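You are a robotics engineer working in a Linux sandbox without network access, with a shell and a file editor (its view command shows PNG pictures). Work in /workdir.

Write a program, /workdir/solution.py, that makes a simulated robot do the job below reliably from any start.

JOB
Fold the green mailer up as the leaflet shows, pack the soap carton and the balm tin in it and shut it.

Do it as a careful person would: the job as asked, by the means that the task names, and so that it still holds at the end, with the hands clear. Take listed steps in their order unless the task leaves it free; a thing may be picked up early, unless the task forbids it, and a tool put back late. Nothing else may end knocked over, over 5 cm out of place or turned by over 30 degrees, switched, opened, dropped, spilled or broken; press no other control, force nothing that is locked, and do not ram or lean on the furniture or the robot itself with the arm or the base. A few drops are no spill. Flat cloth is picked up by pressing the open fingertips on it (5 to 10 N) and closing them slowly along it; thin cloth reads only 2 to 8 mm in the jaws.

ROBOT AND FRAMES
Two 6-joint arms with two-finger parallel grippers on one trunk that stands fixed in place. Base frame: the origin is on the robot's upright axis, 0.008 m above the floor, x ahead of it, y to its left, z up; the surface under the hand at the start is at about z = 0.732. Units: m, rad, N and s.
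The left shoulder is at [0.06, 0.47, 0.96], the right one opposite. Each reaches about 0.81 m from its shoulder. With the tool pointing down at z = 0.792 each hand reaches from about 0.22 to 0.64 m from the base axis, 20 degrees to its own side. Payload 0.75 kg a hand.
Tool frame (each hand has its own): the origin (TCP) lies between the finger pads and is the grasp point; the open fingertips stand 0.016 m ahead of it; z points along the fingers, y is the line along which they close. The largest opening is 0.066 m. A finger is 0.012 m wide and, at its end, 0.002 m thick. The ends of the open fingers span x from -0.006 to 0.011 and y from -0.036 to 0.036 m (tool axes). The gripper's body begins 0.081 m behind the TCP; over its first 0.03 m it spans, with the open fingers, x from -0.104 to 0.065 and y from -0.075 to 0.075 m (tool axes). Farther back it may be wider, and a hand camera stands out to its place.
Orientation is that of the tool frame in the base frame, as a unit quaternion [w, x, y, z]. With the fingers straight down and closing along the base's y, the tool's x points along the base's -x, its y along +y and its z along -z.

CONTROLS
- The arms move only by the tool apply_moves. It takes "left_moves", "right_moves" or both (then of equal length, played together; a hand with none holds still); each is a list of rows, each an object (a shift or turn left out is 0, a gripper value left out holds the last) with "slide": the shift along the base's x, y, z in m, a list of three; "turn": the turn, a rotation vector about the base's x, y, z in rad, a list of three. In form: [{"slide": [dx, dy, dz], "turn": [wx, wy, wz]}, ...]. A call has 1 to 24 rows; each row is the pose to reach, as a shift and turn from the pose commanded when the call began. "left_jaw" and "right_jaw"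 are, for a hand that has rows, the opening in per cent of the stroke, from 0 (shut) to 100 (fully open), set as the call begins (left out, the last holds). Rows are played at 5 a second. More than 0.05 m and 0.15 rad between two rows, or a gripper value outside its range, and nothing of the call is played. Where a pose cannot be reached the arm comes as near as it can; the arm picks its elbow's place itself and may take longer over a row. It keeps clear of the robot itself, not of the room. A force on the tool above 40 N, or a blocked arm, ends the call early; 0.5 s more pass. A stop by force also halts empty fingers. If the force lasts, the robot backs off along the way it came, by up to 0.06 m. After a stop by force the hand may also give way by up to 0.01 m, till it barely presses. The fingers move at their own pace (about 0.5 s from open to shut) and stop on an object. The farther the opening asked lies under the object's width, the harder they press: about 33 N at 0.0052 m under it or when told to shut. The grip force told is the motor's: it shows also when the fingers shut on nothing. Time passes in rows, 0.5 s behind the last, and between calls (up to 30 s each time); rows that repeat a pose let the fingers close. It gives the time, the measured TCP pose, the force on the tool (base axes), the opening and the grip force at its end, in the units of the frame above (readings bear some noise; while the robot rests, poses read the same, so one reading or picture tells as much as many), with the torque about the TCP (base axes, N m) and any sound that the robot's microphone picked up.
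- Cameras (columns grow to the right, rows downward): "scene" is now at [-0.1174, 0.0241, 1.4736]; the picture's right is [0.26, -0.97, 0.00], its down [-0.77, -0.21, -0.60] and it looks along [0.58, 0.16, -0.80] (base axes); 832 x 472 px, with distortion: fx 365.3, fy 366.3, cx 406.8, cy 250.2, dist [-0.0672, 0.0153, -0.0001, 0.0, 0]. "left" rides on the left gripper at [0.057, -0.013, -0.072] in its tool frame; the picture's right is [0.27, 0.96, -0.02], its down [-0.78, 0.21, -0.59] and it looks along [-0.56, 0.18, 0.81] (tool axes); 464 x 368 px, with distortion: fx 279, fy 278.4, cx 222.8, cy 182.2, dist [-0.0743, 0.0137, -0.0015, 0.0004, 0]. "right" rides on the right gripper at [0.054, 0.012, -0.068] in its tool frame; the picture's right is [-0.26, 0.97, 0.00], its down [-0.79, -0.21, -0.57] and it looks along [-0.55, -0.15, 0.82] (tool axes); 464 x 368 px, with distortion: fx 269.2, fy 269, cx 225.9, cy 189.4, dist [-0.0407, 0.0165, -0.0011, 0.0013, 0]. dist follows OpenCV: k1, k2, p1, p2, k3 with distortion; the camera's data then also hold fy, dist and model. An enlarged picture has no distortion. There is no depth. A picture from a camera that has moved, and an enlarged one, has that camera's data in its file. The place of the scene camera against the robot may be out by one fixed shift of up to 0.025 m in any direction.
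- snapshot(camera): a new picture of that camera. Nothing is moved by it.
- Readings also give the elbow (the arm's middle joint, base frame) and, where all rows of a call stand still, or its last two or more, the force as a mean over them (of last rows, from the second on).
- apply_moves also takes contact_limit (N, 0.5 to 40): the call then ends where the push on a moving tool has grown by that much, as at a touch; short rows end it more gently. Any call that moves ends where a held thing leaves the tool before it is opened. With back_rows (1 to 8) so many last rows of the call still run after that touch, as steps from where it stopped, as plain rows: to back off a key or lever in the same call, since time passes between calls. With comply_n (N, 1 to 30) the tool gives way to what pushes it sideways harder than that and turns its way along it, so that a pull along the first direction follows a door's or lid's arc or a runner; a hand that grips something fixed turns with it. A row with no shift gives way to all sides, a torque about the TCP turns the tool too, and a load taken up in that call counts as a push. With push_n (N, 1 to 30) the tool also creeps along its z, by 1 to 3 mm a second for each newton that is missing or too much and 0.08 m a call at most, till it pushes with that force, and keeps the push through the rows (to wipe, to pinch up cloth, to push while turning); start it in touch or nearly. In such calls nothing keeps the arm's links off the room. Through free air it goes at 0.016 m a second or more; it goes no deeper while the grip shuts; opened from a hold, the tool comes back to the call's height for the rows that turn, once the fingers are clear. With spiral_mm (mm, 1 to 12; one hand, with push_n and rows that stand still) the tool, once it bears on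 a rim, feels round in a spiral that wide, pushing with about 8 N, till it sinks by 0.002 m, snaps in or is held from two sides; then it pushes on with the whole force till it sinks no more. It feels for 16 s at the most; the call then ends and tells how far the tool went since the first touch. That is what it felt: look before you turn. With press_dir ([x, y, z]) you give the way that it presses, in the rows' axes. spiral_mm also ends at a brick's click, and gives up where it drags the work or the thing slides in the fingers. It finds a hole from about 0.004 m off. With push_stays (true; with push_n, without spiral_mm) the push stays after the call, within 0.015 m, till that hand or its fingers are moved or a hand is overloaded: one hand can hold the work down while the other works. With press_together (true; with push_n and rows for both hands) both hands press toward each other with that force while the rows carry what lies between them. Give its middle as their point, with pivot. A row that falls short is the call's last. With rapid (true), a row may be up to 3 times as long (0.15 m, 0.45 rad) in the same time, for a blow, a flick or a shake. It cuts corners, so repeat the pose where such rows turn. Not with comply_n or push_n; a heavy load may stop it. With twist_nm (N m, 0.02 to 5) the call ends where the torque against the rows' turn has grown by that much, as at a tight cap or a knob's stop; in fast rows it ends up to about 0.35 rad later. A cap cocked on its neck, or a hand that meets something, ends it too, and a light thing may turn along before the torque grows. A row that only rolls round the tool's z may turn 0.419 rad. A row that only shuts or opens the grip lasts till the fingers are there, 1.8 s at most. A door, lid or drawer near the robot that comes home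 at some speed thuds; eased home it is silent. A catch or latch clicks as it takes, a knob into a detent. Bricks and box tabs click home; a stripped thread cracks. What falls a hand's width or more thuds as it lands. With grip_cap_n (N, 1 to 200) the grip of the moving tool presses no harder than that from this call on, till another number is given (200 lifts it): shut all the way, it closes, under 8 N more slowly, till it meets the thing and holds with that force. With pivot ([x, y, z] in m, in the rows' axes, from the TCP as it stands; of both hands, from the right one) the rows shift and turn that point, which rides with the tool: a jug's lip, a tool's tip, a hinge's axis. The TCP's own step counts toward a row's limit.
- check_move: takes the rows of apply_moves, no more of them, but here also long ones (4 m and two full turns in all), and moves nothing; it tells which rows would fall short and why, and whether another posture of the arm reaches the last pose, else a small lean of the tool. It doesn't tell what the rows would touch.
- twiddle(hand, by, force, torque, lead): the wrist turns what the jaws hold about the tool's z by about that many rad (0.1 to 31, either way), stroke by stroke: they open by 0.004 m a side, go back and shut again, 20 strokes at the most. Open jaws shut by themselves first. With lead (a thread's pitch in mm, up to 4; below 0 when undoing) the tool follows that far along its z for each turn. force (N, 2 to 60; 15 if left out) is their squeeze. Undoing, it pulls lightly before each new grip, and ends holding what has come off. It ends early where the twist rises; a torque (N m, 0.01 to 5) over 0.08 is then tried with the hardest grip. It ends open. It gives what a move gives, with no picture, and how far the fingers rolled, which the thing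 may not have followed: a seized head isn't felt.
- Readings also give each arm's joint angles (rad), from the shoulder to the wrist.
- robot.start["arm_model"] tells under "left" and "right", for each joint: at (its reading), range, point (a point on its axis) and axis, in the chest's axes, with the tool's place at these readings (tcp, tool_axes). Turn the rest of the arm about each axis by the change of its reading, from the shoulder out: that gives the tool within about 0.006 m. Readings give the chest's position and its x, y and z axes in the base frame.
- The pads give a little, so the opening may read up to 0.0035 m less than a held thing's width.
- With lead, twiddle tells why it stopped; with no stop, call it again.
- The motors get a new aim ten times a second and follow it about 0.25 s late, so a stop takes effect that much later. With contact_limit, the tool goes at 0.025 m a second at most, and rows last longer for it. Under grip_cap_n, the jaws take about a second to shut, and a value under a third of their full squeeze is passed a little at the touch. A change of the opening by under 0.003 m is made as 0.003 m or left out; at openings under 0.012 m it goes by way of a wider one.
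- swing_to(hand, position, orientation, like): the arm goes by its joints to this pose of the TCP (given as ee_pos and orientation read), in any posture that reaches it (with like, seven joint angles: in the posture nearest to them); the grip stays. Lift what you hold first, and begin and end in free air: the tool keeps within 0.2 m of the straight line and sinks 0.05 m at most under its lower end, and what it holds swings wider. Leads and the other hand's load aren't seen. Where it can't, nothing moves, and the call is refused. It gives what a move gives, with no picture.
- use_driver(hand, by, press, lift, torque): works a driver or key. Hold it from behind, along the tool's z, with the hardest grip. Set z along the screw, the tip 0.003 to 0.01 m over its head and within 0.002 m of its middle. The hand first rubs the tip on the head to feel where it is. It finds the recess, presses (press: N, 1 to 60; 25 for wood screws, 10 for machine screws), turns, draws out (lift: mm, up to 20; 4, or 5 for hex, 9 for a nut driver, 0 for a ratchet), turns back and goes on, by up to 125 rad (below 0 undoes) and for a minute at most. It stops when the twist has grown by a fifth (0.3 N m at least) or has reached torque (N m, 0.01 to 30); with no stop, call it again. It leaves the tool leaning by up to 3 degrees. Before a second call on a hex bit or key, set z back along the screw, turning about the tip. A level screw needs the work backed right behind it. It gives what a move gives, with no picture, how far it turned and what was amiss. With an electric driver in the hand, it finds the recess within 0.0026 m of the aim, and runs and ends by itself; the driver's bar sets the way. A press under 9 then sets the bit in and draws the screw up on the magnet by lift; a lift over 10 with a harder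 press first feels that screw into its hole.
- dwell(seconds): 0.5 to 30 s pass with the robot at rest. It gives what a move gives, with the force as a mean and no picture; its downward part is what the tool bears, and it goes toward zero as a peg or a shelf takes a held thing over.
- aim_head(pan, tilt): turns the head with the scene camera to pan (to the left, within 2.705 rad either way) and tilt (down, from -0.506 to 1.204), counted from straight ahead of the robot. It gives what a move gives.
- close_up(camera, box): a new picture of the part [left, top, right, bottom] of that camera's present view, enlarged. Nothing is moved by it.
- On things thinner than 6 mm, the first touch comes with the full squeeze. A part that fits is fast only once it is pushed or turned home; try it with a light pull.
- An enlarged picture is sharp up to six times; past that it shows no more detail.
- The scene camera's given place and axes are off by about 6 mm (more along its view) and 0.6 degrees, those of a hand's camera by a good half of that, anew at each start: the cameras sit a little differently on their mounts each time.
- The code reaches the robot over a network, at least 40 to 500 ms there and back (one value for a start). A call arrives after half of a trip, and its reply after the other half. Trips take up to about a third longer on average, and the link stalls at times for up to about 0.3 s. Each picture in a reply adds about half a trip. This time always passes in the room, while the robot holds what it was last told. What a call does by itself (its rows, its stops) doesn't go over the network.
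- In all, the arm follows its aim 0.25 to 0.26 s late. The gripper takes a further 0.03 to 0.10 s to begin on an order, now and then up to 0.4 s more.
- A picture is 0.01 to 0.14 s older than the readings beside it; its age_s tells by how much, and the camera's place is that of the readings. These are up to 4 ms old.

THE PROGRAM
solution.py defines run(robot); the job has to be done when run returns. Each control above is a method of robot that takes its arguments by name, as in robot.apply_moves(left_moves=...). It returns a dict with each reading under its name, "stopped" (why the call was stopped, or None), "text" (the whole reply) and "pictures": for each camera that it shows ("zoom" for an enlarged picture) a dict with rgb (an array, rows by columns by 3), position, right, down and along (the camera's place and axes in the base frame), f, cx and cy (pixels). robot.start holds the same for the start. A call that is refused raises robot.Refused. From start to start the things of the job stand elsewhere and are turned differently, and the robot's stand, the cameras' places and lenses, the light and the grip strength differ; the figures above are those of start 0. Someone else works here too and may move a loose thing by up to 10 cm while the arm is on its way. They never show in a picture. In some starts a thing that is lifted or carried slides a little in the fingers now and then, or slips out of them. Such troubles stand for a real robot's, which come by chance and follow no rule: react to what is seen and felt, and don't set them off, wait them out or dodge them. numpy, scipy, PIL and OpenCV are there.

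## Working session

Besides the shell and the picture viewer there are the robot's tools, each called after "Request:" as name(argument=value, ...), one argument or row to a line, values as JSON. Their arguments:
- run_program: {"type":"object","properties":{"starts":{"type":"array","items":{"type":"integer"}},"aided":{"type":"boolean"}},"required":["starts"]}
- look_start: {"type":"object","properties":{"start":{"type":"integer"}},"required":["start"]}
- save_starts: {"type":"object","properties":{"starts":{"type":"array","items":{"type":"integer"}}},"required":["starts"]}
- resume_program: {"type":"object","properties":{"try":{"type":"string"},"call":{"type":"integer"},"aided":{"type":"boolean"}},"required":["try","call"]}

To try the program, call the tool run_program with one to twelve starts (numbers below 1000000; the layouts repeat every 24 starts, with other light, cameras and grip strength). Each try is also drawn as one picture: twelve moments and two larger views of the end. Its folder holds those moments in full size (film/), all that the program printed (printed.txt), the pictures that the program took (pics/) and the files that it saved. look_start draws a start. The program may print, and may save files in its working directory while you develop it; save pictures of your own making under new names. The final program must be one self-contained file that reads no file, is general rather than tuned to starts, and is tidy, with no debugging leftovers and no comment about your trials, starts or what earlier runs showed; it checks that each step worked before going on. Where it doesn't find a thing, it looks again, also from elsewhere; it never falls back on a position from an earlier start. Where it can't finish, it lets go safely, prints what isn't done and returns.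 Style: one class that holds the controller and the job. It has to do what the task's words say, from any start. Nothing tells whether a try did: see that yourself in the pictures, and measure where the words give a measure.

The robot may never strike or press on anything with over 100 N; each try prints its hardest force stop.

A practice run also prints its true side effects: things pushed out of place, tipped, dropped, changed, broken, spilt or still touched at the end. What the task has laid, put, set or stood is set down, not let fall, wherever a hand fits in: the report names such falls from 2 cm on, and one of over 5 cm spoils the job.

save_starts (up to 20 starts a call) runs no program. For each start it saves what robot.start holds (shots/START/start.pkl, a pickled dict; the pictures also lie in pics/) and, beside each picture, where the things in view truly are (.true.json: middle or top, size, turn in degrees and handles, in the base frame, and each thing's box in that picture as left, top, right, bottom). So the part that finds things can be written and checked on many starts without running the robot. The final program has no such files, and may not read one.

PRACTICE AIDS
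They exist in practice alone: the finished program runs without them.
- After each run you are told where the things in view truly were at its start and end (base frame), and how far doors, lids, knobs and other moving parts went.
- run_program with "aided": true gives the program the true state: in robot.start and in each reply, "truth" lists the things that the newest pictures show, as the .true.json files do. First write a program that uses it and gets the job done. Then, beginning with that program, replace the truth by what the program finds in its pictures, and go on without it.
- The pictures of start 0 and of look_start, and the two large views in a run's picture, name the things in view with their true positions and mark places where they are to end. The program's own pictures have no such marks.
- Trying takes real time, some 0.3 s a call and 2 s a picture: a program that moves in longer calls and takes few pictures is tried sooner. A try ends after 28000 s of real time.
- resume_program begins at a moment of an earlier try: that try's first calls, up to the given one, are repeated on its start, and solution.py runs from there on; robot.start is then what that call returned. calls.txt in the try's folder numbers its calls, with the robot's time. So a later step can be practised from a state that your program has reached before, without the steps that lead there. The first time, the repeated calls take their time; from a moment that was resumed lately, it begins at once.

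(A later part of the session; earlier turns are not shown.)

Request:
run_program(
  starts=[0,2,4,6,7,8],
  aided=true,
)

```text
start 0: the program ran to its end; ended at 1035 s after 451 calls; force stops 0; side effects: none; picture: runs/080_start0/film.png
truly, at the start (base frame, m): green mailer middle [0.363, 0.258, 0.734], turned -64.0 degrees; soap carton middle [0.342, -0.065, 0.75], turned 96.0 degrees; green mailer inside top [0.367, 0.26, 0.735], turned -64.0 degrees; balm tin middle [0.441, -0.099, 0.749], turned 28.0 degrees; green mailer left back ear middle [0.392, 0.399, 0.734], turned to 0.0 degrees (shut 90.0, open 0.0); green mailer left lid wing middle [0.475, 0.428, 0.734], turned to 0.0 degrees (shut 90.0, open 0.0); green mailer left outer wall middle [0.309, 0.371, 0.734], turned to -0.0 degrees (shut 90.0, open 0.0); green mailer left wall top middle [0.294, 0.402, 0.734], turned to 0.0 degrees (shut 90.0, open 0.0); green mailer left inner wall middle [0.279, 0.433, 0.734], turned to 0.0 degrees (shut 90.0, open 0.0); green mailer back wall middle [0.443, 0.296, 0.734], turned to -0.0 degrees (shut 90.0, open 0.0); green mailer lid middle [0.521, 0.333, 0.734], turned to -0.0 degrees (shut 90.0, open 0.0); green mailer left front ear middle [0.235, 0.324, 0.734], turned to -0.0 degrees (shut 90.0, open 0.0); order board middle [0.377, -0.089, 0.736], turned -105.0 degrees; green mailer tuck flap middle [0.595, 0.369, 0.734], turned to -0.0 degrees (shut 90.0, open 0.0); green mailer front wall middle [0.284, 0.22, 0.734], turned to 0.0 degrees (shut 90.0, open 0.0); green mailer right back ear middle [0.491, 0.192, 0.734], turned to 0.0 degrees (shut 90.0, open 0.0)
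truly, at the end (base frame, m): green mailer middle [0.339, 0.116, 0.734], turned -85.0 degrees; soap carton middle [0.338, 0.154, 0.745], turned 5.0 degrees; balm tin middle [0.338, 0.084, 0.744], turned -90.0 degrees; order board middle [0.38, -0.088, 0.736], turned -106.0 degrees; green mailer left wall top middle [0.331, 0.206, 0.797], turned to 81.8 degrees (shut 90.0, open 0.0); green mailer right wall top middle [0.348, 0.026, 0.797], turned to 80.2 degrees (shut 90.0, open 0.0); green mailer left outer wall middle [0.331, 0.209, 0.765], turned to 89.6 degrees (shut 90.0, open 0.0); green mailer left inner wall middle [0.331, 0.202, 0.767], turned to 97.5 degrees (shut 90.0, open 0.0); green mailer left front ear middle [0.299, 0.203, 0.764], turned to 89.5 degrees (shut 90.0, open 0.0); green mailer right outer wall middle [0.348, 0.023, 0.765], turned to 89.6 degrees (shut 90.0, open 0.0); green mailer right front ear middle [0.316, 0.024, 0.764], turned to 89.5 degrees (shut 90.0, open 0.0); green mailer left lid wing middle [0.333, 0.196, 0.771], turned to 94.3 degrees (shut 90.0, open 0.0); green mailer right inner wall middle [0.347, 0.03, 0.767], turned to 99.0 degrees (shut 90.0, open 0.0); green mailer right lid wing middle [0.348, 0.034, 0.771], turned to 89.4 degrees (shut 90.0, open 0.0); green mailer lid middle [0.339, 0.116, 0.794], turned to 91.2 degrees (shut 90.0, open 0.0); green mailer back wall middle [0.395, 0.121, 0.765], turned to 91.2 degrees (shut 90.0, open 0.0)
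truly, parts that move: green mailer left back ear turns from 90 (shut) to 0 (open) degrees: 0 at the start, -1.3 to 141.8 on the way, 89.5 at the end; green mailer left lid wing turns from 90 (shut) to 0 (open) degrees: 0 at the start, 0 to 158.7 on the way, 94.3 at the end; green mailer left outer wall turns from 90 (shut) to 0 (open) degrees: -0 at the start, -0 to 90.3 on the way, 89.6 at the end; green mailer left wall top turns from 90 (shut) to 0 (open) degrees: 0 at the start, -0.2 to 99.1 on the way, 81.8 at the end; green mailer left inner wall turns from 90 (shut) to 0 (open) degrees: 0 at the start, 0 to 109.7 on the way, 97.5 at the end; green mailer back wall turns from 90 (shut) to 0 (open) degrees: -0 at the start, -0 to 136.1 on the way, 91.2 at the end; green mailer lid turns from 90 (shut) to 0 (open) degrees: -0 at the start, -46.5 to 91.2 on the way, 91.2 at the end; green mailer left front ear turns from 90 (shut) to 0 (open) degrees: -0 at the start, -6.7 to 167.9 on the way, 89.5 at the end

start 2: the program ran to its end; ended at 1122 s after 463 calls; force stops 2, the hardest at 46 N; side effects: none; picture: runs/080_start2/film.png
truly, at the start (base frame, m): green mailer middle [0.323, 0.132, 0.732], turned -61.0 degrees; soap carton middle [0.271, -0.159, 0.749], turned -120.0 degrees; green mailer inside top [0.327, 0.134, 0.734], turned -61.0 degrees; balm tin middle [0.385, -0.197, 0.748], turned 52.0 degrees; green mailer front wall middle [0.247, 0.09, 0.732], turned to 0.0 degrees (shut 90.0, open 0.0); green mailer back wall middle [0.401, 0.174, 0.732], turned to -0.0 degrees (shut 90.0, open 0.0); green mailer left outer wall middle [0.263, 0.242, 0.732], turned to -0.0 degrees (shut 90.0, open 0.0); green mailer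 right outer wall middle [0.383, 0.022, 0.732], turned to -0.0 degrees (shut 90.0, open 0.0); order board middle [0.317, -0.177, 0.735], turned -123.0 degrees; green mailer left back ear middle [0.344, 0.274, 0.732], turned to 0.0 degrees (shut 90.0, open 0.0); green mailer right front ear middle [0.303, -0.01, 0.732], turned to -0.0 degrees (shut 90.0, open 0.0); green mailer right back ear middle [0.455, 0.073, 0.732], turned to 0.0 degrees (shut 90.0, open 0.0); green mailer left wall top middle [0.247, 0.272, 0.732], turned to 0.0 degrees (shut 90.0, open 0.0); green mailer right wall top middle [0.4, -0.008, 0.732], turned to 0.0 degrees (shut 90.0, open 0.0); green mailer lid middle [0.477, 0.216, 0.732], turned to -0.0 degrees (shut 90.0, open 0.0); green mailer left inner wall middle [0.23, 0.302, 0.732], turned to 0.0 degrees (shut 90.0, open 0.0)
truly, at the end (base frame, m): green mailer middle [0.345, 0.101, 0.732], turned -44.0 degrees; soap carton middle [0.326, 0.016, 0.757], turned -36.0 degrees; green mailer inside top [0.347, 0.104, 0.734], turned -44.0 degrees; balm tin middle [0.385, -0.197, 0.748], turned 52.0 degrees; order board middle [0.317, -0.177, 0.735], turned -123.0 degrees; green mailer left lid wing middle [0.324, 0.232, 0.846], turned to 0.0 degrees (shut 90.0, open 0.0); green mailer tuck flap middle [0.417, 0.176, 0.923], turned to 20.8 degrees (shut 90.0, open 0.0); green mailer right wall top middle [0.41, 0.039, 0.796], turned to 79.3 degrees (shut 90.0, open 0.0); green mailer right outer wall middle [0.412, 0.036, 0.764], turned to 89.6 degrees (shut 90.0, open 0.0); green mailer right inner wall middle [0.407, 0.041, 0.766], turned to 99.9 degrees (shut 90.0, open 0.0); green mailer lid middle [0.4, 0.159, 0.846], turned to -24.0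 degrees (shut 90.0, open 0.0); green mailer front wall middle [0.305, 0.06, 0.764], turned to 89.4 degrees (shut 90.0, open 0.0); green mailer left back ear middle [0.302, 0.186, 0.763], turned to 89.5 degrees (shut 90.0, open 0.0); green mailer left wall top middle [0.28, 0.164, 0.796], turned to 84.6 degrees (shut 90.0, open 0.0); green mailer right back ear middle [0.432, 0.061, 0.763], turned to 89.5 degrees (shut 90.0, open 0.0); green mailer right lid wing middle [0.476, 0.086, 0.846], turned to 1.1 degrees (shut 90.0, open 0.0)
truly, parts that move: green mailer front wall turns from 90 (shut) to 0 (open) degrees: 0 at the start, 0 to 139.6 on the way, 89.4 at the end; green mailer back wall turns from 90 (shut) to 0 (open) degrees: -0 at the start, -0 to 137.3 on the way, 89.5 at the end; green mailer left outer wall turns from 90 (shut) to 0 (open) degrees: -0 at the start, -0.2 to 90.2 on the way, 89.6 at the end; green mailer right outer wall turns from 90 (shut) to 0 (open) degrees: -0 at the start, -4.4 to 90.9 on the way, 89.6 at the end; green mailer left back ear turns from 90 (shut) to 0 (open) degrees: 0 at the start, -3.9 to 150.4 on the way, 89.5 at the end; green mailer right front ear turns from 90 (shut) to 0 (open) degrees: -0 at the start, -6.7 to 149 on the way, 89.5 at the end; green mailer right back ear turns from 90 (shut) to 0 (open) degrees: 0 at the start, -5.5 to 151.3 on the way, 89.5 at the end; green mailer left wall top turns from 90 (shut) to 0 (open) degrees: 0 at the start, -0.8 to 99 on the way, 84.6 at the end

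start 4: the program ran to its end; ended at 1015 s after 425 calls; force stops 0; side effects: none; picture: runs/080_start4/film.png
truly, at the start (base frame, m): green mailer middle [0.341, 0.19, 0.745], turned -110.0 degrees; soap carton middle [0.352, -0.153, 0.761], turned -111.0 degrees; green mailer inside top [0.344, 0.188, 0.746], turned -110.0 degrees; balm tin middle [0.466, -0.156, 0.76], turned -74.0 degrees; green mailer back wall middle [0.424, 0.16, 0.745], turned to -0.0 degrees (shut 90.0, open 0.0); green mailer left outer wall middle [0.383, 0.307, 0.745], turned to -0.0 degrees (shut 90.0, open 0.0); green mailer front wall middle [0.258, 0.22, 0.745], turned to 0.0 degrees (shut 90.0, open 0.0); green mailer left back ear middle [0.461, 0.269, 0.745], turned to 0.0 degrees (shut 90.0, open 0.0); green mailer left wall top middle [0.395, 0.34, 0.745], turned to 0.0 degrees (shut 90.0, open 0.0); green mailer left front ear middle [0.298, 0.327, 0.745], turned to -0.0 degrees (shut 90.0, open 0.0); green mailer right outer wall middle [0.298, 0.072, 0.745], turned to -0.0 degrees (shut 90.0, open 0.0); green mailer right inner wall middle [0.275, 0.007, 0.745], turned to 0.0 degrees (shut 90.0, open 0.0); green mailer right back ear middle [0.383, 0.052, 0.745], turned to 0.0 degrees (shut 90.0, open 0.0); green mailer lid middle [0.505, 0.131, 0.745], turned to -0.0 degrees (shut 90.0, open 0.0); green mailer left inner wall middle [0.407, 0.372, 0.745], turned to 0.0 degrees (shut 90.0, open 0.0); green mailer right wall top middle [0.286, 0.039, 0.745], turned to 0.0 degrees (shut 90.0, open 0.0)
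truly, at the end (base frame, m): green mailer middle [0.342, 0.115, 0.745], turned -84.0 degrees; soap carton middle [0.339, 0.153, 0.756], turned 1.0 degrees; green mailer inside top [0.346, 0.116, 0.746], turned -84.0 degrees; balm tin middle [0.344, 0.088, 0.755], turned 171.0 degrees; order board middle [0.407, -0.158, 0.747], turned -98.0 degrees; green mailer left wall top middle [0.334, 0.205, 0.808], turned to 82.4 degrees (shut 90.0, open 0.0); green mailer right wall top middle [0.351, 0.025, 0.808], turned to 80.8 degrees (shut 90.0, open 0.0); green mailer left outer wall middle [0.333, 0.208, 0.776], turned to 89.6 degrees (shut 90.0, open 0.0); green mailer left inner wall middle [0.334, 0.201, 0.778], turned to 96.9 degrees (shut 90.0, open 0.0); green mailer left front ear middle [0.302, 0.202, 0.775], turned to 89.5 degrees (shut 90.0, open 0.0); green mailer left lid wing middle [0.335, 0.195, 0.782], turned to 93.6 degrees (shut 90.0, open 0.0); green mailer right outer wall middle [0.351, 0.022, 0.776], turned to 89.6 degrees (shut 90.0, open 0.0); green mailer right front ear middle [0.319, 0.022, 0.775], turned to 89.5 degrees (shut 90.0, open 0.0); green mailer right inner wall middle [0.351, 0.029, 0.778], turned to 98.5 degrees (shut 90.0, open 0.0); green mailer right lid wing middle [0.351, 0.033, 0.782], turned to 89.1 degrees (shut 90.0, open 0.0); green mailer lid middle [0.342, 0.115, 0.805], turned to 91.1 degrees (shut 90.0, open 0.0)
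truly, parts that move: green mailer back wall turns from 90 (shut) to 0 (open) degrees: -0 at the start, -0 to 136 on the way, 91.2 at the end; green mailer left outer wall turns from 90 (shut) to 0 (open) degrees: -0 at the start, -0 to 90.4 on the way, 89.6 at the end; green mailer front wall turns from 90 (shut) to 0 (open) degrees: 0 at the start, 0 to 139.8 on the way, 89.2 at the end; green mailer left back ear turns from 90 (shut) to 0 (open) degrees: 0 at the start, -2.1 to 147 on the way, 89.5 at the end; green mailer left wall top turns from 90 (shut) to 0 (open) degrees: 0 at the start, -0.1 to 99.2 on the way, 82.4 at the end; green mailer left front ear turns from 90 (shut) to 0 (open) degrees: -0 at the start, -6.9 to 159.2 on the way, 89.5 at the end; green mailer right outer wall turns from 90 (shut) to 0 (open) degrees: -0 at the start, -0.2 to 90.4 on the way, 89.6 at the end; green mailer right inner wall turns from 90 (shut) to 0 (open) degrees: 0 at the start, 0 to 109.6 on the way, 98.5 at the end

start 6: the program ran to its end; ended at 1231 s after 446 calls; force stops 0; side effects: none; picture: runs/080_start6/film.png
truly, at the start (base frame, m): green mailer middle [0.312, 0.223, 0.744], turned -89.0 degrees; soap carton middle [0.3, -0.069, 0.761], turned 103.0 degrees; green mailer inside top [0.316, 0.223, 0.745], turned -89.0 degrees; balm tin middle [0.39, -0.097, 0.759], turned 86.0 degrees; green mailer left back ear middle [0.398, 0.339, 0.744], turned to 0.0 degrees (shut 90.0, open 0.0); green mailer left wall top middle [0.311, 0.383, 0.744], turned to 0.0 degrees (shut 90.0, open 0.0); green mailer left outer wall middle [0.311, 0.348, 0.744], turned to -0.0 degrees (shut 90.0, open 0.0); green mailer left lid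 wing middle [0.486, 0.33, 0.744], turned to 0.0 degrees (shut 90.0, open 0.0); green mailer left inner wall middle [0.31, 0.417, 0.744], turned to 0.0 degrees (shut 90.0, open 0.0); order board middle [0.338, -0.08, 0.746], turned -88.0 degrees; green mailer back wall middle [0.4, 0.224, 0.744], turned to -0.0 degrees (shut 90.0, open 0.0); green mailer right inner wall middle [0.314, 0.029, 0.744], turned to 0.0 degrees (shut 90.0, open 0.0); green mailer lid middle [0.487, 0.225, 0.744], turned to -0.0 degrees (shut 90.0, open 0.0); green mailer right wall top middle [0.314, 0.063, 0.744], turned to 0.0 degrees (shut 90.0, open 0.0); green mailer left front ear middle [0.224, 0.337, 0.744], turned to -0.0 degrees (shut 90.0, open 0.0); green mailer right outer wall middle [0.313, 0.098, 0.744], turned to -0.0 degrees (shut 90.0, open 0.0)
truly, at the end (base frame, m): green mailer middle [0.341, 0.117, 0.744], turned -86.0 degrees; soap carton middle [0.336, 0.153, 0.756], turned 1.0 degrees; green mailer inside top [0.345, 0.117, 0.745], turned -86.0 degrees; balm tin middle [0.339, 0.092, 0.754], turned -31.0 degrees; order board middle [0.345, -0.077, 0.746], turned -88.0 degrees; green mailer left wall top middle [0.334, 0.207, 0.807], turned to 83.7 degrees (shut 90.0, open 0.0); green mailer right wall top middle [0.347, 0.027, 0.807], turned to 79.9 degrees (shut 90.0, open 0.0); green mailer left outer wall middle [0.334, 0.21, 0.776], turned to 89.6 degrees (shut 90.0, open 0.0); green mailer left front ear middle [0.302, 0.205, 0.774], turned to 89.5 degrees (shut 90.0, open 0.0); green mailer left inner wall middle [0.334, 0.203, 0.777], turned to 95.6 degrees (shut 90.0, open 0.0); green mailer left lid wing middle [0.336, 0.198, 0.781], turned to 93.1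 degrees (shut 90.0, open 0.0); green mailer right outer wall middle [0.347, 0.024, 0.776], turned to 89.6 degrees (shut 90.0, open 0.0); green mailer right front ear middle [0.315, 0.025, 0.774], turned to 89.5 degrees (shut 90.0, open 0.0); green mailer right inner wall middle [0.347, 0.031, 0.777], turned to 99.4 degrees (shut 90.0, open 0.0); green mailer right lid wing middle [0.347, 0.035, 0.781], turned to 90.1 degrees (shut 90.0, open 0.0); green mailer lid middle [0.341, 0.117, 0.805], turned to 91.2 degrees (shut 90.0, open 0.0)
truly, parts that move: green mailer left back ear turns from 90 (shut) to 0 (open) degrees: 0 at the start, -1.3 to 143 on the way, 89.5 at the end; green mailer left wall top turns from 90 (shut) to 0 (open) degrees: 0 at the start, -0.1 to 99.1 on the way, 83.7 at the end; green mailer left outer wall turns from 90 (shut) to 0 (open) degrees: -0 at the start, -0.2 to 90.4 on the way, 89.6 at the end; green mailer left lid wing turns from 90 (shut) to 0 (open) degrees: 0 at the start, 0 to 157 on the way, 93.1 at the end; green mailer left inner wall turns from 90 (shut) to 0 (open) degrees: 0 at the start, 0 to 99.4 on the way, 95.6 at the end; green mailer back wall turns from 90 (shut) to 0 (open) degrees: -0 at the start, -0 to 135.8 on the way, 91.2 at the end; green mailer right inner wall turns from 90 (shut) to 0 (open) degrees: 0 at the start, 0 to 105.1 on the way, 99.4 at the end; green mailer lid turns from 90 (shut) to 0 (open) degrees: -0 at the start, -45.5 to 91.2 on the way, 91.2 at the end

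start 7: the program ran to its end; ended at 1148 s after 432 calls; force stops 0; side effects: none; picture: runs/080_start7/film.png
truly, at the start (base frame, m): green mailer middle [0.459, 0.203, 0.738], turned -61.0 degrees; soap carton middle [0.495, -0.212, 0.754], turned -43.0 degrees; green mailer inside top [0.463, 0.205, 0.739], turned -61.0 degrees; balm tin middle [0.589, -0.163, 0.753], turned -101.0 degrees; green mailer front wall middle [0.383, 0.159, 0.738], turned to 0.0 degrees (shut 90.0, open 0.0); green mailer left front ear middle [0.327, 0.26, 0.738], turned to -0.0 degrees (shut 90.0, open 0.0); green mailer left outer wall middle [0.397, 0.311, 0.738], turned to -0.0 degrees (shut 90.0, open 0.0); green mailer back wall middle [0.536, 0.246, 0.738], turned to -0.0 degrees (shut 90.0, open 0.0); green mailer left wall top middle [0.38, 0.342, 0.738], turned to 0.0 degrees (shut 90.0, open 0.0); green mailer right front ear middle [0.44, 0.06, 0.738], turned to -0.0 degrees (shut 90.0, open 0.0); green mailer left back ear middle [0.478, 0.345, 0.738], turned to 0.0 degrees (shut 90.0, open 0.0); green mailer right outer wall middle [0.521, 0.094, 0.738], turned to -0.0 degrees (shut 90.0, open 0.0); green mailer left inner wall middle [0.363, 0.372, 0.738], turned to 0.0 degrees (shut 90.0, open 0.0); green mailer right back ear middle [0.591, 0.145, 0.738], turned to 0.0 degrees (shut 90.0, open 0.0); green mailer right wall top middle [0.538, 0.063, 0.738], turned to 0.0 degrees (shut 90.0, open 0.0); green mailer lid middle [0.611, 0.288, 0.738], turned to -0.0 degrees (shut 90.0, open 0.0)
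truly, at the end (base frame, m): green mailer middle [0.335, 0.117, 0.738], turned -87.0 degrees; soap carton middle [0.336, 0.152, 0.749], turned -179.0 degrees; green mailer inside top [0.339, 0.118, 0.739], turned -87.0 degrees; balm tin middle [0.339, 0.086, 0.748], turned -153.0 degrees; green mailer left wall top middle [0.33, 0.207, 0.801], turned to 81.0 degrees (shut 90.0, open 0.0); order board middle [0.535, -0.183, 0.74], turned -64.0 degrees; green mailer left outer wall middle [0.33, 0.211, 0.769], turned to 89.6 degrees (shut 90.0, open 0.0); green mailer right wall top middle [0.34, 0.027, 0.801], turned to 80.3 degrees (shut 90.0, open 0.0); green mailer left inner wall middle [0.33, 0.204, 0.771], turned to 98.3 degrees (shut 90.0, open 0.0); green mailer left lid wing middle [0.331, 0.2, 0.775], turned to 89.1 degrees (shut 90.0, open 0.0); green mailer left front ear middle [0.298, 0.206, 0.768], turned to 89.5 degrees (shut 90.0, open 0.0); green mailer right outer wall middle [0.34, 0.024, 0.769], turned to 89.6 degrees (shut 90.0, open 0.0); green mailer right front ear middle [0.308, 0.026, 0.768], turned to 89.5 degrees (shut 90.0, open 0.0); green mailer right inner wall middle [0.34, 0.031, 0.771], turned to 98.9 degrees (shut 90.0, open 0.0); green mailer right lid wing middle [0.34, 0.035, 0.775], turned to 89.4 degrees (shut 90.0, open 0.0); green mailer lid middle [0.335, 0.117, 0.798], turned to 91.1 degrees (shut 90.0, open 0.0)
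truly, parts that move: green mailer front wall turns from 90 (shut) to 0 (open) degrees: 0 at the start, 0 to 139.7 on the way, 89.2 at the end; green mailer left front ear turns from 90 (shut) to 0 (open) degrees: -0 at the start, -6.7 to 158.6 on the way, 89.5 at the end; green mailer left outer wall turns from 90 (shut) to 0 (open) degrees: -0 at the start, -0.3 to 90.3 on the way, 89.6 at the end; green mailer back wall turns from 90 (shut) to 0 (open) degrees: -0 at the start, -0 to 136.2 on the way, 91.2 at the end; green mailer left wall top turns from 90 (shut) to 0 (open) degrees: 0 at the start, -0.2 to 98.3 on the way, 81 at the end; green mailer right front ear turns from 90 (shut) to 0 (open) degrees: -0 at the start, -6.7 to 153.3 on the way, 89.5 at the end; green mailer left back ear turns from 90 (shut) to 0 (open) degrees: 0 at the start, -2.4 to 142.7 on the way, 89.5 at the end; green mailer right outer wall turns from 90 (shut) to 0 (open) degrees: -0 at the start, -0.8 to 90.4 on the way, 89.6 at the end

start 8: the program ran to its end; ended at 1205 s after 440 calls; force stops 0; side effects: none; picture: runs/080_start8/film.png
truly, at the start (base frame, m): green mailer middle [0.295, 0.204, 0.734], turned -49.0 degrees; soap carton middle [0.39, -0.247, 0.75], turned 82.0 degrees; green mailer inside top [0.298, 0.207, 0.735], turned -49.0 degrees; balm tin middle [0.365, -0.153, 0.749], turned -127.0 degrees; green mailer right back ear middle [0.436, 0.174, 0.734], turned to 0.0 degrees (shut 90.0, open 0.0); green mailer right outer wall middle [0.377, 0.11, 0.734], turned to -0.0 degrees (shut 90.0, open 0.0); green mailer back wall middle [0.362, 0.262, 0.734], turned to -0.0 degrees (shut 90.0, open 0.0); green mailer right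 wall top middle [0.4, 0.083, 0.734], turned to 0.0 degrees (shut 90.0, open 0.0); green mailer right lid wing middle [0.497, 0.239, 0.734], turned to 0.0 degrees (shut 90.0, open 0.0); green mailer right inner wall middle [0.422, 0.057, 0.734], turned to 0.0 degrees (shut 90.0, open 0.0); green mailer lid middle [0.427, 0.318, 0.734], turned to -0.0 degrees (shut 90.0, open 0.0); green mailer right front ear middle [0.305, 0.061, 0.734], turned to -0.0 degrees (shut 90.0, open 0.0); green mailer front wall middle [0.229, 0.147, 0.734], turned to 0.0 degrees (shut 90.0, open 0.0); order board middle [0.373, -0.207, 0.736], turned 23.0 degrees; green mailer left back ear middle [0.286, 0.348, 0.734], turned to 0.0 degrees (shut 90.0, open 0.0); green mailer left outer wall middle [0.214, 0.299, 0.734], turned to -0.0 degrees (shut 90.0, open 0.0)
truly, at the end (base frame, m): green mailer middle [0.347, 0.112, 0.734], turned -85.0 degrees; soap carton middle [0.346, 0.15, 0.746], turned -176.0 degrees; green mailer inside top [0.351, 0.112, 0.735], turned -85.0 degrees; balm tin middle [0.35, 0.084, 0.744], turned 120.0 degrees; order board middle [0.373, -0.207, 0.736], turned 23.0 degrees; green mailer left wall top middle [0.339, 0.202, 0.797], turned to 82.7 degrees (shut 90.0, open 0.0); green mailer right wall top middle [0.355, 0.022, 0.797], turned to 80.7 degrees (shut 90.0, open 0.0); green mailer left outer wall middle [0.338, 0.205, 0.765], turned to 89.6 degrees (shut 90.0, open 0.0); green mailer right outer wall middle [0.355, 0.019, 0.765], turned to 89.6 degrees (shut 90.0, open 0.0); green mailer right front ear middle [0.323, 0.019, 0.764], turned to 89.5 degrees (shut 90.0, open 0.0); green mailer left inner wall middle [0.339, 0.198, 0.766], turned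 to 96.5 degrees (shut 90.0, open 0.0); green mailer left front ear middle [0.307, 0.199, 0.764], turned to 89.5 degrees (shut 90.0, open 0.0); green mailer left lid wing middle [0.34, 0.192, 0.771], turned to 94.4 degrees (shut 90.0, open 0.0); green mailer right inner wall middle [0.355, 0.026, 0.767], turned to 98.6 degrees (shut 90.0, open 0.0); green mailer right lid wing middle [0.355, 0.03, 0.771], turned to 89.3 degrees (shut 90.0, open 0.0); green mailer lid middle [0.347, 0.112, 0.794], turned to 91.1 degrees (shut 90.0, open 0.0)
truly, parts that move: green mailer right back ear turns from 90 (shut) to 0 (open) degrees: 0 at the start, -4.1 to 147 on the way, 89.5 at the end; green mailer right outer wall turns from 90 (shut) to 0 (open) degrees: -0 at the start, -0 to 90.3 on the way, 89.6 at the end; green mailer back wall turns from 90 (shut) to 0 (open) degrees: -0 at the start, -0 to 136.2 on the way, 91.2 at the end; green mailer right wall top turns from 90 (shut) to 0 (open) degrees: 0 at the start, 0 to 90 on the way, 80.7 at the end; green mailer right lid wing turns from 90 (shut) to 0 (open) degrees: 0 at the start, -29.4 to 150.3 on the way, 89.3 at the end; green mailer right inner wall turns from 90 (shut) to 0 (open) degrees: 0 at the start, 0 to 110 on the way, 98.6 at the end; green mailer lid turns from 90 (shut) to 0 (open) degrees: -0 at the start, -45.9 to 91.2 on the way, 91.1 at the end; green mailer right front ear turns from 90 (shut) to 0 (open) degrees: -0 at the start, -7.4 to 142.5 on the way, 89.5 at the end
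```

```bash
cd /workdir; ./rs
```

```text
## runs/080_start0 451 ===== shut
151  !tight bend_wall rq1 0.02
161  !tight bend_wall rq1 0.02
177  !tight jaws rq1 0.02
203  !tight lift_side lq5 0.01
251 lock_side !heard: click, click
280 lock_side !heard: click, click
315  ! Trouble: the fingers missed the balm tin
425  ! Trouble: the lid does not stay shut
451  ! The mailer is folded, packed and shut.
## runs/080_start2 404 ===== clear_tray
127 lift_flap !stopped in row 2 (left hand): the force on the tool passed its limit at 46 N (the readings are from after the stop); the commanded pose
127  ! Trouble: stopped in row 2 (left hand): the force on the tool passed its limit at 46 N (the readings are from after the stop); the commanded pos
190  !tight bend_wall rq1 0.02
246  !tight lift_side lq5 0.02
272  !tight lean_lid rq1 0.03
282 roll_side !stopped in row 16 (right hand): the force on the tool passed its limit at 40 N (the readings are from after the stop); the commanded po
282  ! Trouble: stopped in row 16 (right hand): the force on the tool passed its limit at 40 N (the readings are from after the stop); the commanded p
300  !tight take lq5 -0.02
301  !tight jaws lq5 -0.02
308 hand !NOFIT 24/33 [0. 0. 0.]
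342 relax !heard: click, click
349  !NOFIT 55/106 406,137,732,-84 off -1,-11,17,5 t8 lid=-19 tuck=-3(#21) LfE=95 LbE=85(#76)
349  ! Trouble: the mailer is not where it should be
366  !tight take rq1 -0.0
## runs/080_start4 425 ===== shut
264 lock_side !heard: click, click
296 lock_side !heard: click, click
425  ! The mailer is folded, packed and shut.
## runs/080_start6 446 ===== shut
132 hand !NOFIT 28/86 [0. 0. 0.]
263 lock_side !heard: click, click
290 jaws !heard: click, click
421  !NOFIT 88/175 341,115,742,-87 off -0,2,0,1 t0 lid=88 tuck=120 LW=95 RW=90
421  ! Trouble: the mailer is not where it should be
446  ! The mailer is folded, packed and shut.
## runs/080_start7 432 ===== shut
6 hand !NOFIT 0/0 [0. 0. 0.]
270 lock_side !heard: click, click
302 lock_side !heard: click, click
432  ! The mailer is folded, packed and shut.
## runs/080_start8 440 ===== shut
230  !tight lift_side lq5 -0.02
232  !tight lift_side lq5 0.03
278 lock_side !heard: click, click
311 lock_side !heard: click, click
440  ! The mailer is folded, packed and shut.
```

```bash
cd /workdir && wc -l src/*.py && cat src/a_model.py
```

```text
  325 src/a_model.py
  293 src/b_core.py
  349 src/c_job.py
  204 src/d_job.py
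  126 src/z_dev.py
 1297 total
"""Folds the green mailer, packs the soap carton and the balm tin in it and shuts it.

Lengths are in mm. The mailer's own axes: X to its right, Y toward its lid, Z up, from the middle of its base.
"""
import re
from functools import partial
from itertools import product

import cv2
import numpy as np
from scipy.spatial.transform import Rotation

rad = np.radians
X, Y, Z = np.eye(3)
SIDE = {'left': -1, 'right': 1}
OTHER = {'left': 'right', 'right': 'left'}
OUTWARD = {'front': -Y, 'back': Y}
FOOT = {wall: 56.5 * out + 1.5 * Z for wall, out in OUTWARD.items()}
LID_HINGE = 56.5 * Y + 64.6 * Z
LOCKED = {'front ear': 90, 'back ear': 90, 'outer': 90, 'top': 81, 'inner': 99}
SOAP, TIN = 'soap carton', 'balm tin'
BERTH = {SOAP: -30 * X, TIN: 31 * X}
NEAR = 290, 238, -84
WORKPLACE = {'left': (365, 228, -95), 'right': (362, 185, -90)}

SHOULDER = {'left': np.array([60., 470, 960]), 'right': np.array([60., -470, 960])}
DECK = 170, 833
UPPER_ARM, FOREARM, HAND = np.array([59.55, 0, 300]), 300., 199.8
TOOL_AXES = np.array([[0., 0, 1], [0, 1, 0], [-1, 0, 0]])
JOINT_LOW = np.array([-3.0, -1.78, .3, -3.0, .2, -3.0])
JOINT_HIGH = np.array([3.0, 1.19, 3.05, 3.0, 2.15, 3.0])
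STICTION = np.array([2, 11, 7.5, 2.5, 3.6, 3.5]) / 1e3
SAG = np.array([0, 30, 36, 38, 20, 0]) / 1e6
STIFFNESS = np.array([120, 265, 250, 130, 170, 20]) * 1e3
DOWNWARD = np.c_[-X, Y, -Z]
STROKE, EMPTY = 66., .8
FINGERTIP = np.array([4., 0, 16])
FINGER_EDGES = np.array([[(14.4, 13.3, -9), (9.1, 3.1, 16)], [(8.1, .2, 16), (.6, .2, 16)], [(-.4, .2, 16), (-9.4, 2.7, -9)]])
HULL = np.array([((-5, 12), (-30, 30), (0, 16)), ((-12, 15), (-40, 40), (-34, 0)), ((-25, 27), (-60, 60), (-74, -34)),
                 ((-25, 20), (-75, 75), (-99, -74)), ((45, 65), (-22, 22), (-92, -72)),
                 ((-108, -62), (-23, 23), (-144, -99)), ((-62, 25), (-35, 35), (-224, -97))], float)
HULL_POINTS = np.array([point for box in HULL for point in product(*(np.linspace(a, b, 2 + int(b - a) // 40) for a, b in box))])

# Parts of the estimated state: the mailer's place and turn, its creases, and the errors of cameras and arms.
POSE, FOLDS, SCENE = np.arange(4), np.arange(4, 20), np.arange(20, 26)
MOUNT = {'left': np.arange(26, 32), 'right': np.arange(32, 38)}
ARM = {'left': np.arange(38, 60), 'right': np.arange(60, 82)}


def require(condition, trouble):
    if not condition:
        raise RuntimeError(trouble)


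def rot(vector):
    return cv2.Rodrigues(np.array(vector, float))[0]


def rotvec(matrix):
    return Rotation.from_matrix(matrix).as_rotvec()


def unit(v):
    return v / np.linalg.norm(v, axis=-1, keepdims=True)


def toward(a, b, degrees):
    """The direction a turned toward the direction b."""
    return a * np.cos(rad(degrees)) + b * np.sin(rad(degrees))


def behind(pose, distance):
    """The pose drawn back along the fingers."""
    return pose[0] - distance * pose[1][:, 2], pose[1], 0 * Z


def forward(hand, q):
    """Place and axes of the TCP at the joint angles q, and the Jacobian."""
    R, p, axes, points = np.eye(3), SHOULDER[hand], [], []
    for angle, axis, link in zip(q - [0, 0, np.pi / 2, 0, 0, 0], (Z, Y, Y, X, Y, X),
                                 (0 * X, UPPER_ARM, FOREARM * X, 0 * X, 0 * X, HAND * X)):
        axes.append(R @ axis)
        points.append(p)
        R = R @ rot(axis * angle)
        p = p + R @ link
    return p, R @ TOOL_AXES, np.c_[np.cross(axes, p - points), axes].T


def inverse(hand, p, R):
    wrist = p - R[:, 2] * HAND - SHOULDER[hand]
    span, upper, bend = np.linalg.norm(wrist), np.linalg.norm(UPPER_ARM), np.arctan2(UPPER_ARM[0], UPPER_ARM[2])
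    pan = np.arctan2(wrist[1], wrist[0])
    lift = np.arccos(wrist[2] / span) - bend - np.arccos(min(1, (upper ** 2 + span ** 2 - FOREARM ** 2) / (2 * upper * span)))
    elbow = bend + np.arccos(min(1, (span ** 2 - upper ** 2 - FOREARM ** 2) / (2 * upper * FOREARM)))
    M = (rot(Z * pan) @ rot(Y * (lift + elbow - np.pi / 2))).T @ R @ TOOL_AXES.T
    return np.array([pan, lift, elbow, np.arctan2(M[1, 0], -M[2, 0]), np.arccos(np.clip(M[0, 0], -1, 1)),
                     np.arctan2(M[0, 1], M[0, 2])])


def slack(q):
    """How far the joints stay from their ends."""
    return np.minimum(q - JOINT_LOW, JOINT_HIGH - q).min()


def error_modes(hand, p, R):
    """How the tool shifts and turns with local play, joint offsets, sag and the arm's seat on the trunk."""
    J = forward(hand, inverse(hand, p, R))[2]
    seat = np.eye(6)
    seat[:3, 3:] = np.cross(np.eye(3), p - SHOULDER[hand]).T
    return np.c_[np.diag([1.5] * 3 + [.005] * 3), J * [.015, .015, .015, .04, .03, .04],
                 (J * J[2])[:, 1:5] * 2e-5, seat * ([4] * 3 + [.012] * 3)]


def die_cut():
    """The panels of the flat blank: parent, a point on the crease, the crease's axis, outline."""
    def whole(half):
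        return half + [(-x, y) for x, y in half[::-1] if x]
    panels = {
        'base': (None, (0, 0), X, whole([(93.2, -58), (93.2, 58)])),
        'front': ('base', (0, -56.5), -X, whole(
            [(0, -109), (5.5, -110.5), (9.5, -114.5), (11, -120), (91.5, -120), (91.5, -56.5)])),
        'back': ('base', (0, 56.5), X, whole([(91.5, 56.5), (91.5, 119.8)])),
        'lid': ('back', (0, 119.6), X, whole([(83.3, 119.6), (83.3, 229.5)])),
        'tuck': ('lid', (0, 229.5), X, whole([(78, 229.5), (78, 262), (76.3, 271), (71.2, 279.2), (63, 284.3), (54, 286)]))}
    ear = [(90, 59), (139, 59), (143.8, 63.5), (143.8, 101.5), (119, 115.5), (90, 117.3)]
    wing = [(81.8, 122), (91, 124), (104, 130), (116, 140), (127, 153.5), (137, 168), (137, 203.5), (81.8, 222.9)]
    for side, s in SIDE.items():
        for name, parent, crease, outline in (
                ('front ear', 'front', 90, [(x, -y) for x, y in ear[::-1]]),
                ('back ear', 'back', 90, ear),
                ('wing', 'lid', 81.8, wing),
                ('outer', 'base', 93.2, [(93.2, -58.2), (157.7, -58.2), (157.7, 58.2), (93.2, 58.2)]),
                ('top', side + ' outer', 156.2, [(156.2, -54), (163.1, -54), (163.1, 54), (156.2, 54)]),
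                ('inner', side + ' top', 163.1, [(163.1, -54), (225.7, -51), (225.7, 51), (163.1, 54)])):
            panels[f'{side} {name}'] = (parent, (s * crease, 0), -s * Y, [(s * x, y) for x, y in outline[::s]])
    return {name: (parent, np.array([*point, 0.]), axis, np.array(outline, float))
            for name, (parent, point, axis, outline) in panels.items()}


def rim_samples(step=6):
    """Points along the panels' outlines: their panel, place and direction, and whether they lie on a cut edge."""
    rows = []
    for k, (name, (_, _, _, outline)) in enumerate(PANELS.items()):
        creases = [panel[1:3] for other, panel in PANELS.items() if panel[0] and name in (other, panel[0])]
        corners = np.c_[outline, np.zeros(len(outline))]
        for a, b in zip(corners, np.roll(corners, -1, 0)):
            n = int(np.linalg.norm(b - a) / step + .3)
            cut = all(np.abs(np.cross([a - point, b - point], axis)).max() > 2 for point, axis in creases)
            rows += [(k, *(a + (b - a) * (i + .5) / n), *unit(b - a), cut) for i in range(n)]
    rows = np.array(rows)
    return rows[:, 0].astype(int), rows[:, 1:4], rows[:, 4:7], rows[:, 7] > 0


PANELS = die_cut()
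NAMES = list(PANELS)
CREASE = dict(zip(NAMES[1:], FOLDS))
RIM_PANEL, RIM, RIM_ALONG, RIM_CUT = rim_samples()
CORNERS = np.array([np.pad(panel[3], ((0, 12 - len(panel[3])), (0, 0)), 'edge') for panel in PANELS.values()])
STENCIL = np.array([cv2.fillPoly(np.zeros((700, 700), np.uint8), [np.int32((panel[3] + 350) * 16)], 1, shift=4)
                    for panel in PANELS.values()], bool)


def panel_frames(pose, folds):
    """For each panel the turn and shift that take it from the flat blank to where it is."""
    frames = {'base': (rot(Z * rad(pose[3])), pose[:3] + 1.5 * Z)}
    for name, angle in zip(CREASE, folds):
        parent, point, axis, _ = PANELS[name]
        R, t = frames[parent]
        turned = R @ rot(axis * rad(angle))
        frames[name] = turned, t + (R - turned) @ point
    return [np.array(part) for part in zip(*frames.values())]


def cast(frames, eye, rays):
    """The panel that each ray meets first, or -1."""
    R, t = frames
    start = np.einsum('kj,kji->ki', eye - t, R)[:, None]
    way = rays @ R
    depth = -start[..., 2] / (way[..., 2] + 1e-12)
    spot = np.clip(start + depth[..., None] * way + 350.5, 0, 699).astype(int)
    hit = STENCIL[np.arange(len(R))[:, None], spot[..., 1], spot[..., 0]] & (depth > 0)
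    return np.where(hit.any(0), np.where(hit, depth, np.inf).argmin(0), -1)


def project(pic, points):
    """Pixels of points given in the camera's axes."""
    x, y = (points[..., i] / np.maximum(points[..., 2], 1) for i in (0, 1))
    k1, k2, p1, p2, _ = pic.get('dist', [0] * 5)
    r = x * x + y * y
    s = 1 + k1 * r + k2 * r * r
    x, y = x * s + 2 * p1 * x * y + p2 * (r + 2 * x * x), y * s + p1 * (r + 2 * y * y) + 2 * p2 * x * y
    pixels = np.stack([pic['f'] * x + pic['cx'], pic.get('fy', pic['f']) * y + pic['cy']], -1)
    return np.where(r[..., None] < 3, pixels, -1e3)


def unproject(pic, pixels):
    lens = np.array([[pic['f'], 0, pic['cx']], [0, pic.get('fy', pic['f']), pic['cy']], [0, 0, 1]])
    flat = cv2.undistortPoints(np.array(pixels, float).reshape(-1, 1, 2), lens, np.array(pic.get('dist', [0] * 5), float))
    return np.c_[flat[:, 0], np.ones(len(flat))]


def sample(image, pixels):
    pixels = pixels.astype(np.float32)
    return cv2.remap(image, pixels[..., 0], pixels[..., 1], cv2.INTER_LINEAR)


def blur(image, sigma):
    return cv2.GaussianBlur(image.astype(np.float32), (2 * int(2.5 * sigma) + 1,) * 2, sigma)


def smooth(pic):
    return blur(pic['rgb'], .8)


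def card_score(rgb):
    """1 on green card, -1 on anything else that is bright, 0 on the dark robot."""
    red, green, blue = np.moveaxis(rgb, -1, 0)
    return np.where((green > 1.12 * red + 4) & (green > blue + 3), 1, np.where(rgb.max(-1) > 90, -1, 0)).astype(np.float32)


def peak(score, slope, steps):
    """Where along each row the slope is steepest among the places that the score allows."""
    best = np.clip(score.argmax(1), 1, len(steps) - 2)
    a, b, c = (slope[np.arange(len(best)), best + i] for i in (-1, 0, 1))
    return steps[best] + (steps[1] - steps[0]) * np.clip((a - c) / (2 * np.minimum(a - 2 * b + c, -1e-6)), -1, 1)


def rim_points(frames, eye, which=slice(None)):
    """Points of the panels' outlines on the faces turned to the eye, and which faces these are."""
    R, t = (part[RIM_PANEL[which]] for part in frames)
    points = np.einsum('nij,nj->ni', R, RIM[which]) + t
    face = np.sign(((eye - points) * R[:, :, 2]).sum(1))[:, None]
    return points + 1.5 * R[:, :, 2] * face, face


def rim_in_view(pic, frames, eye, axes):
    """The rim samples that the camera sees: their numbers, pixels, and the outline's outward normal per mm of rim."""
    points, face = rim_points(frames, eye)
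    R = frames[0][RIM_PANEL]
    along = np.einsum('nij,nj->ni', R, RIM_ALONG)
    pixels = project(pic, (points - eye) @ axes)
    normal = (project(pic, (points + along - eye) @ axes) - pixels)[:, ::-1] * [-1, 1] * face
    inside = points - 1.5 * R[:, :, 2] * face + 3 * np.cross(R[:, :, 2], along)
    k = np.flatnonzero((pixels > 4).all(1) & (pixels + 5 < pic['rgb'].shape[1::-1]).all(1)
                       & ((points - eye) @ axes[:, 2] > 30) & (cast(frames, eye, inside - eye) == RIM_PANEL))
    return k, pixels[k], normal[k]


def likeness(pic, eye, axes):
    """A function that scores a state of the mailer by the green that it covers and the lines that it explains."""
    shrink = min(1, 600 / pic['f'])
    rgb = cv2.resize(smooth(pic), None, fx=shrink, fy=shrink, interpolation=cv2.INTER_AREA)
    card, light = card_score(rgb), np.log(rgb + 15)
    redness, square = light[..., 0] - light[..., 1], np.ones((5, 5))
    lines = sum((across + 1j * down) ** 2 for down, across in map(np.gradient, (redness, .5 * light[..., 1])))
    lines *= cv2.dilate(np.float32(card > 0), square) / (np.abs(lines) + .05 ** 2)
    lines = blur(lines.real, 1.3) + 1j * blur(lines.imag, 1.3)
    around = cv2.morphologyEx(redness, cv2.MORPH_OPEN, square)
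    cuts = blur(np.clip(5 * (redness - around) - .4, 0, 1) * (around < -.15) - .12 * cv2.erode(np.float32(card > 0), square), 1.8)

    def score(state):
        R, t = frames = panel_frames(state[POSE], state[FOLDS])
        covered, crowd = np.zeros((2, *card.shape), np.float32)
        for outline in project(pic, (np.einsum('kij,knj->kni', R[:, :, :2], CORNERS) + t[:, None] - eye) @ axes):
            cv2.fillPoly(covered, [np.int32(outline * shrink * 16)], 1, shift=4)
        k, pixels, normal = rim_in_view(pic, frames, eye, axes)
        (u, v), normal = np.int32(pixels * shrink + .5).T, 6 * shrink * normal @ [1, -1j]
        length = np.abs(normal)
        np.add.at(crowd, (v, u), length)
        evidence = 7 * (lines[v, u] * normal ** 2 / length).real + 14 * cuts[v, u] * RIM_CUT[k] * length
        return (card * covered).sum() + (evidence / np.maximum(1, 6 * blur(crowd, 2.5)[v, u])).sum()
    return score


def find_edges(pic, frames, eye, axes, reach):
    """Rim samples where the green is seen to end, with that pixel and the outline's normal there."""
    k, pixels, normal = rim_in_view(pic, frames, eye, axes)
    if not len(k):
        return k, pixels, normal
    scale = np.maximum(1, pic['f'] / ((rim_points(frames, eye, k)[0] - eye) @ axes[:, 2]))[:, None]
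    normal = unit(normal)
    within, beyond = (cast(frames, eye, unproject(pic, pixels + gap * scale * normal) @ axes.T) for gap in (-3, 4.5))
    steps = np.arange(-reach - 5, reach + 5.1, .5)
    rgb = sample(smooth(pic), pixels[:, None] + steps[:, None] * normal[:, None])
    green, card = rgb[..., 1] - rgb[..., 0], card_score(rgb)
    drop = green[:, 8:-12] - green[:, 12:-8]
    ends = (card[:, 4:-16] > 0) & ((card[:, 14:-6] < 0) | (card[:, 20:] < 0))
    score = np.where(ends, drop, 0) * (1 - .3 * np.abs(steps[10:-10]) / reach)
    seen = pixels + peak(score, drop, steps[10:-10])[:, None] * normal
    good = (score.max(1) > 8) & (within == RIM_PANEL[k]) & (RIM_CUT[k] | (beyond < 0))
    return k[good], seen[good], (normal / scale)[good]



def label_shapes(name):
    """The white parts of an item's top, a pixel to the mm, in several sizes and turns."""
    y, x = np.mgrid[-52:53, -52:53]
    if name == TIN:
        return [(np.clip(radius - np.hypot(x, y), 0, 1), np.arange(0, 360, 20)) for radius in range(17, 26)]
    shapes = []
    for turn, size in product(range(0, 180, 3), (.93, 1.02)):
        along, across = np.abs(toward(x, y, turn)), np.abs(toward(y, -x, turn))
        inside = np.minimum(40 * size - along, 7.5 * size - np.abs(across - 18 * size))
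        shapes.append((np.clip(inside, 0, 1), [turn, turn + 180]))
    return shapes


def match_label(rgb, name):
    """Where a top view best shows the outline of an item's label: the score, the pixel and the item's possible turns."""
    slope = np.gradient(np.log(blur(rgb.min(2), 1) + 25)) * (cv2.erode(rgb.max(2), np.ones((9, 9))) > 0)
    slope /= np.hypot(*slope) + .025
    inward = -np.gradient(slope[0], axis=0) - np.gradient(slope[1], axis=1)
    purple = np.pad(np.log(blur(rgb, 2) + 25) @ [0, -1, 1], 52)
    slope, found = np.pad(slope[0] + 1j * slope[1], 52), []
    for shape, turns in label_shapes(name):
        u, v = cv2.minMaxLoc(cv2.filter2D(inward, -1, shape))[3]
        window, rim = np.s_[v:v + 105, u:u + 105], np.dstack(np.gradient(blur(shape, 1))) @ [1, -1j]
        agreement = slope[window] * rim
        score = (np.abs(agreement) * np.exp(-8 * np.angle(agreement) ** 2)).sum() / np.abs(rim).sum()
        if name == SOAP and purple[window][42:63, 42:63].max() < np.average(purple[window], weights=shape) + .05:
            score *= .7
        found.append((score, (u, v), turns))
    return max(found, key=lambda match: match[0])
```

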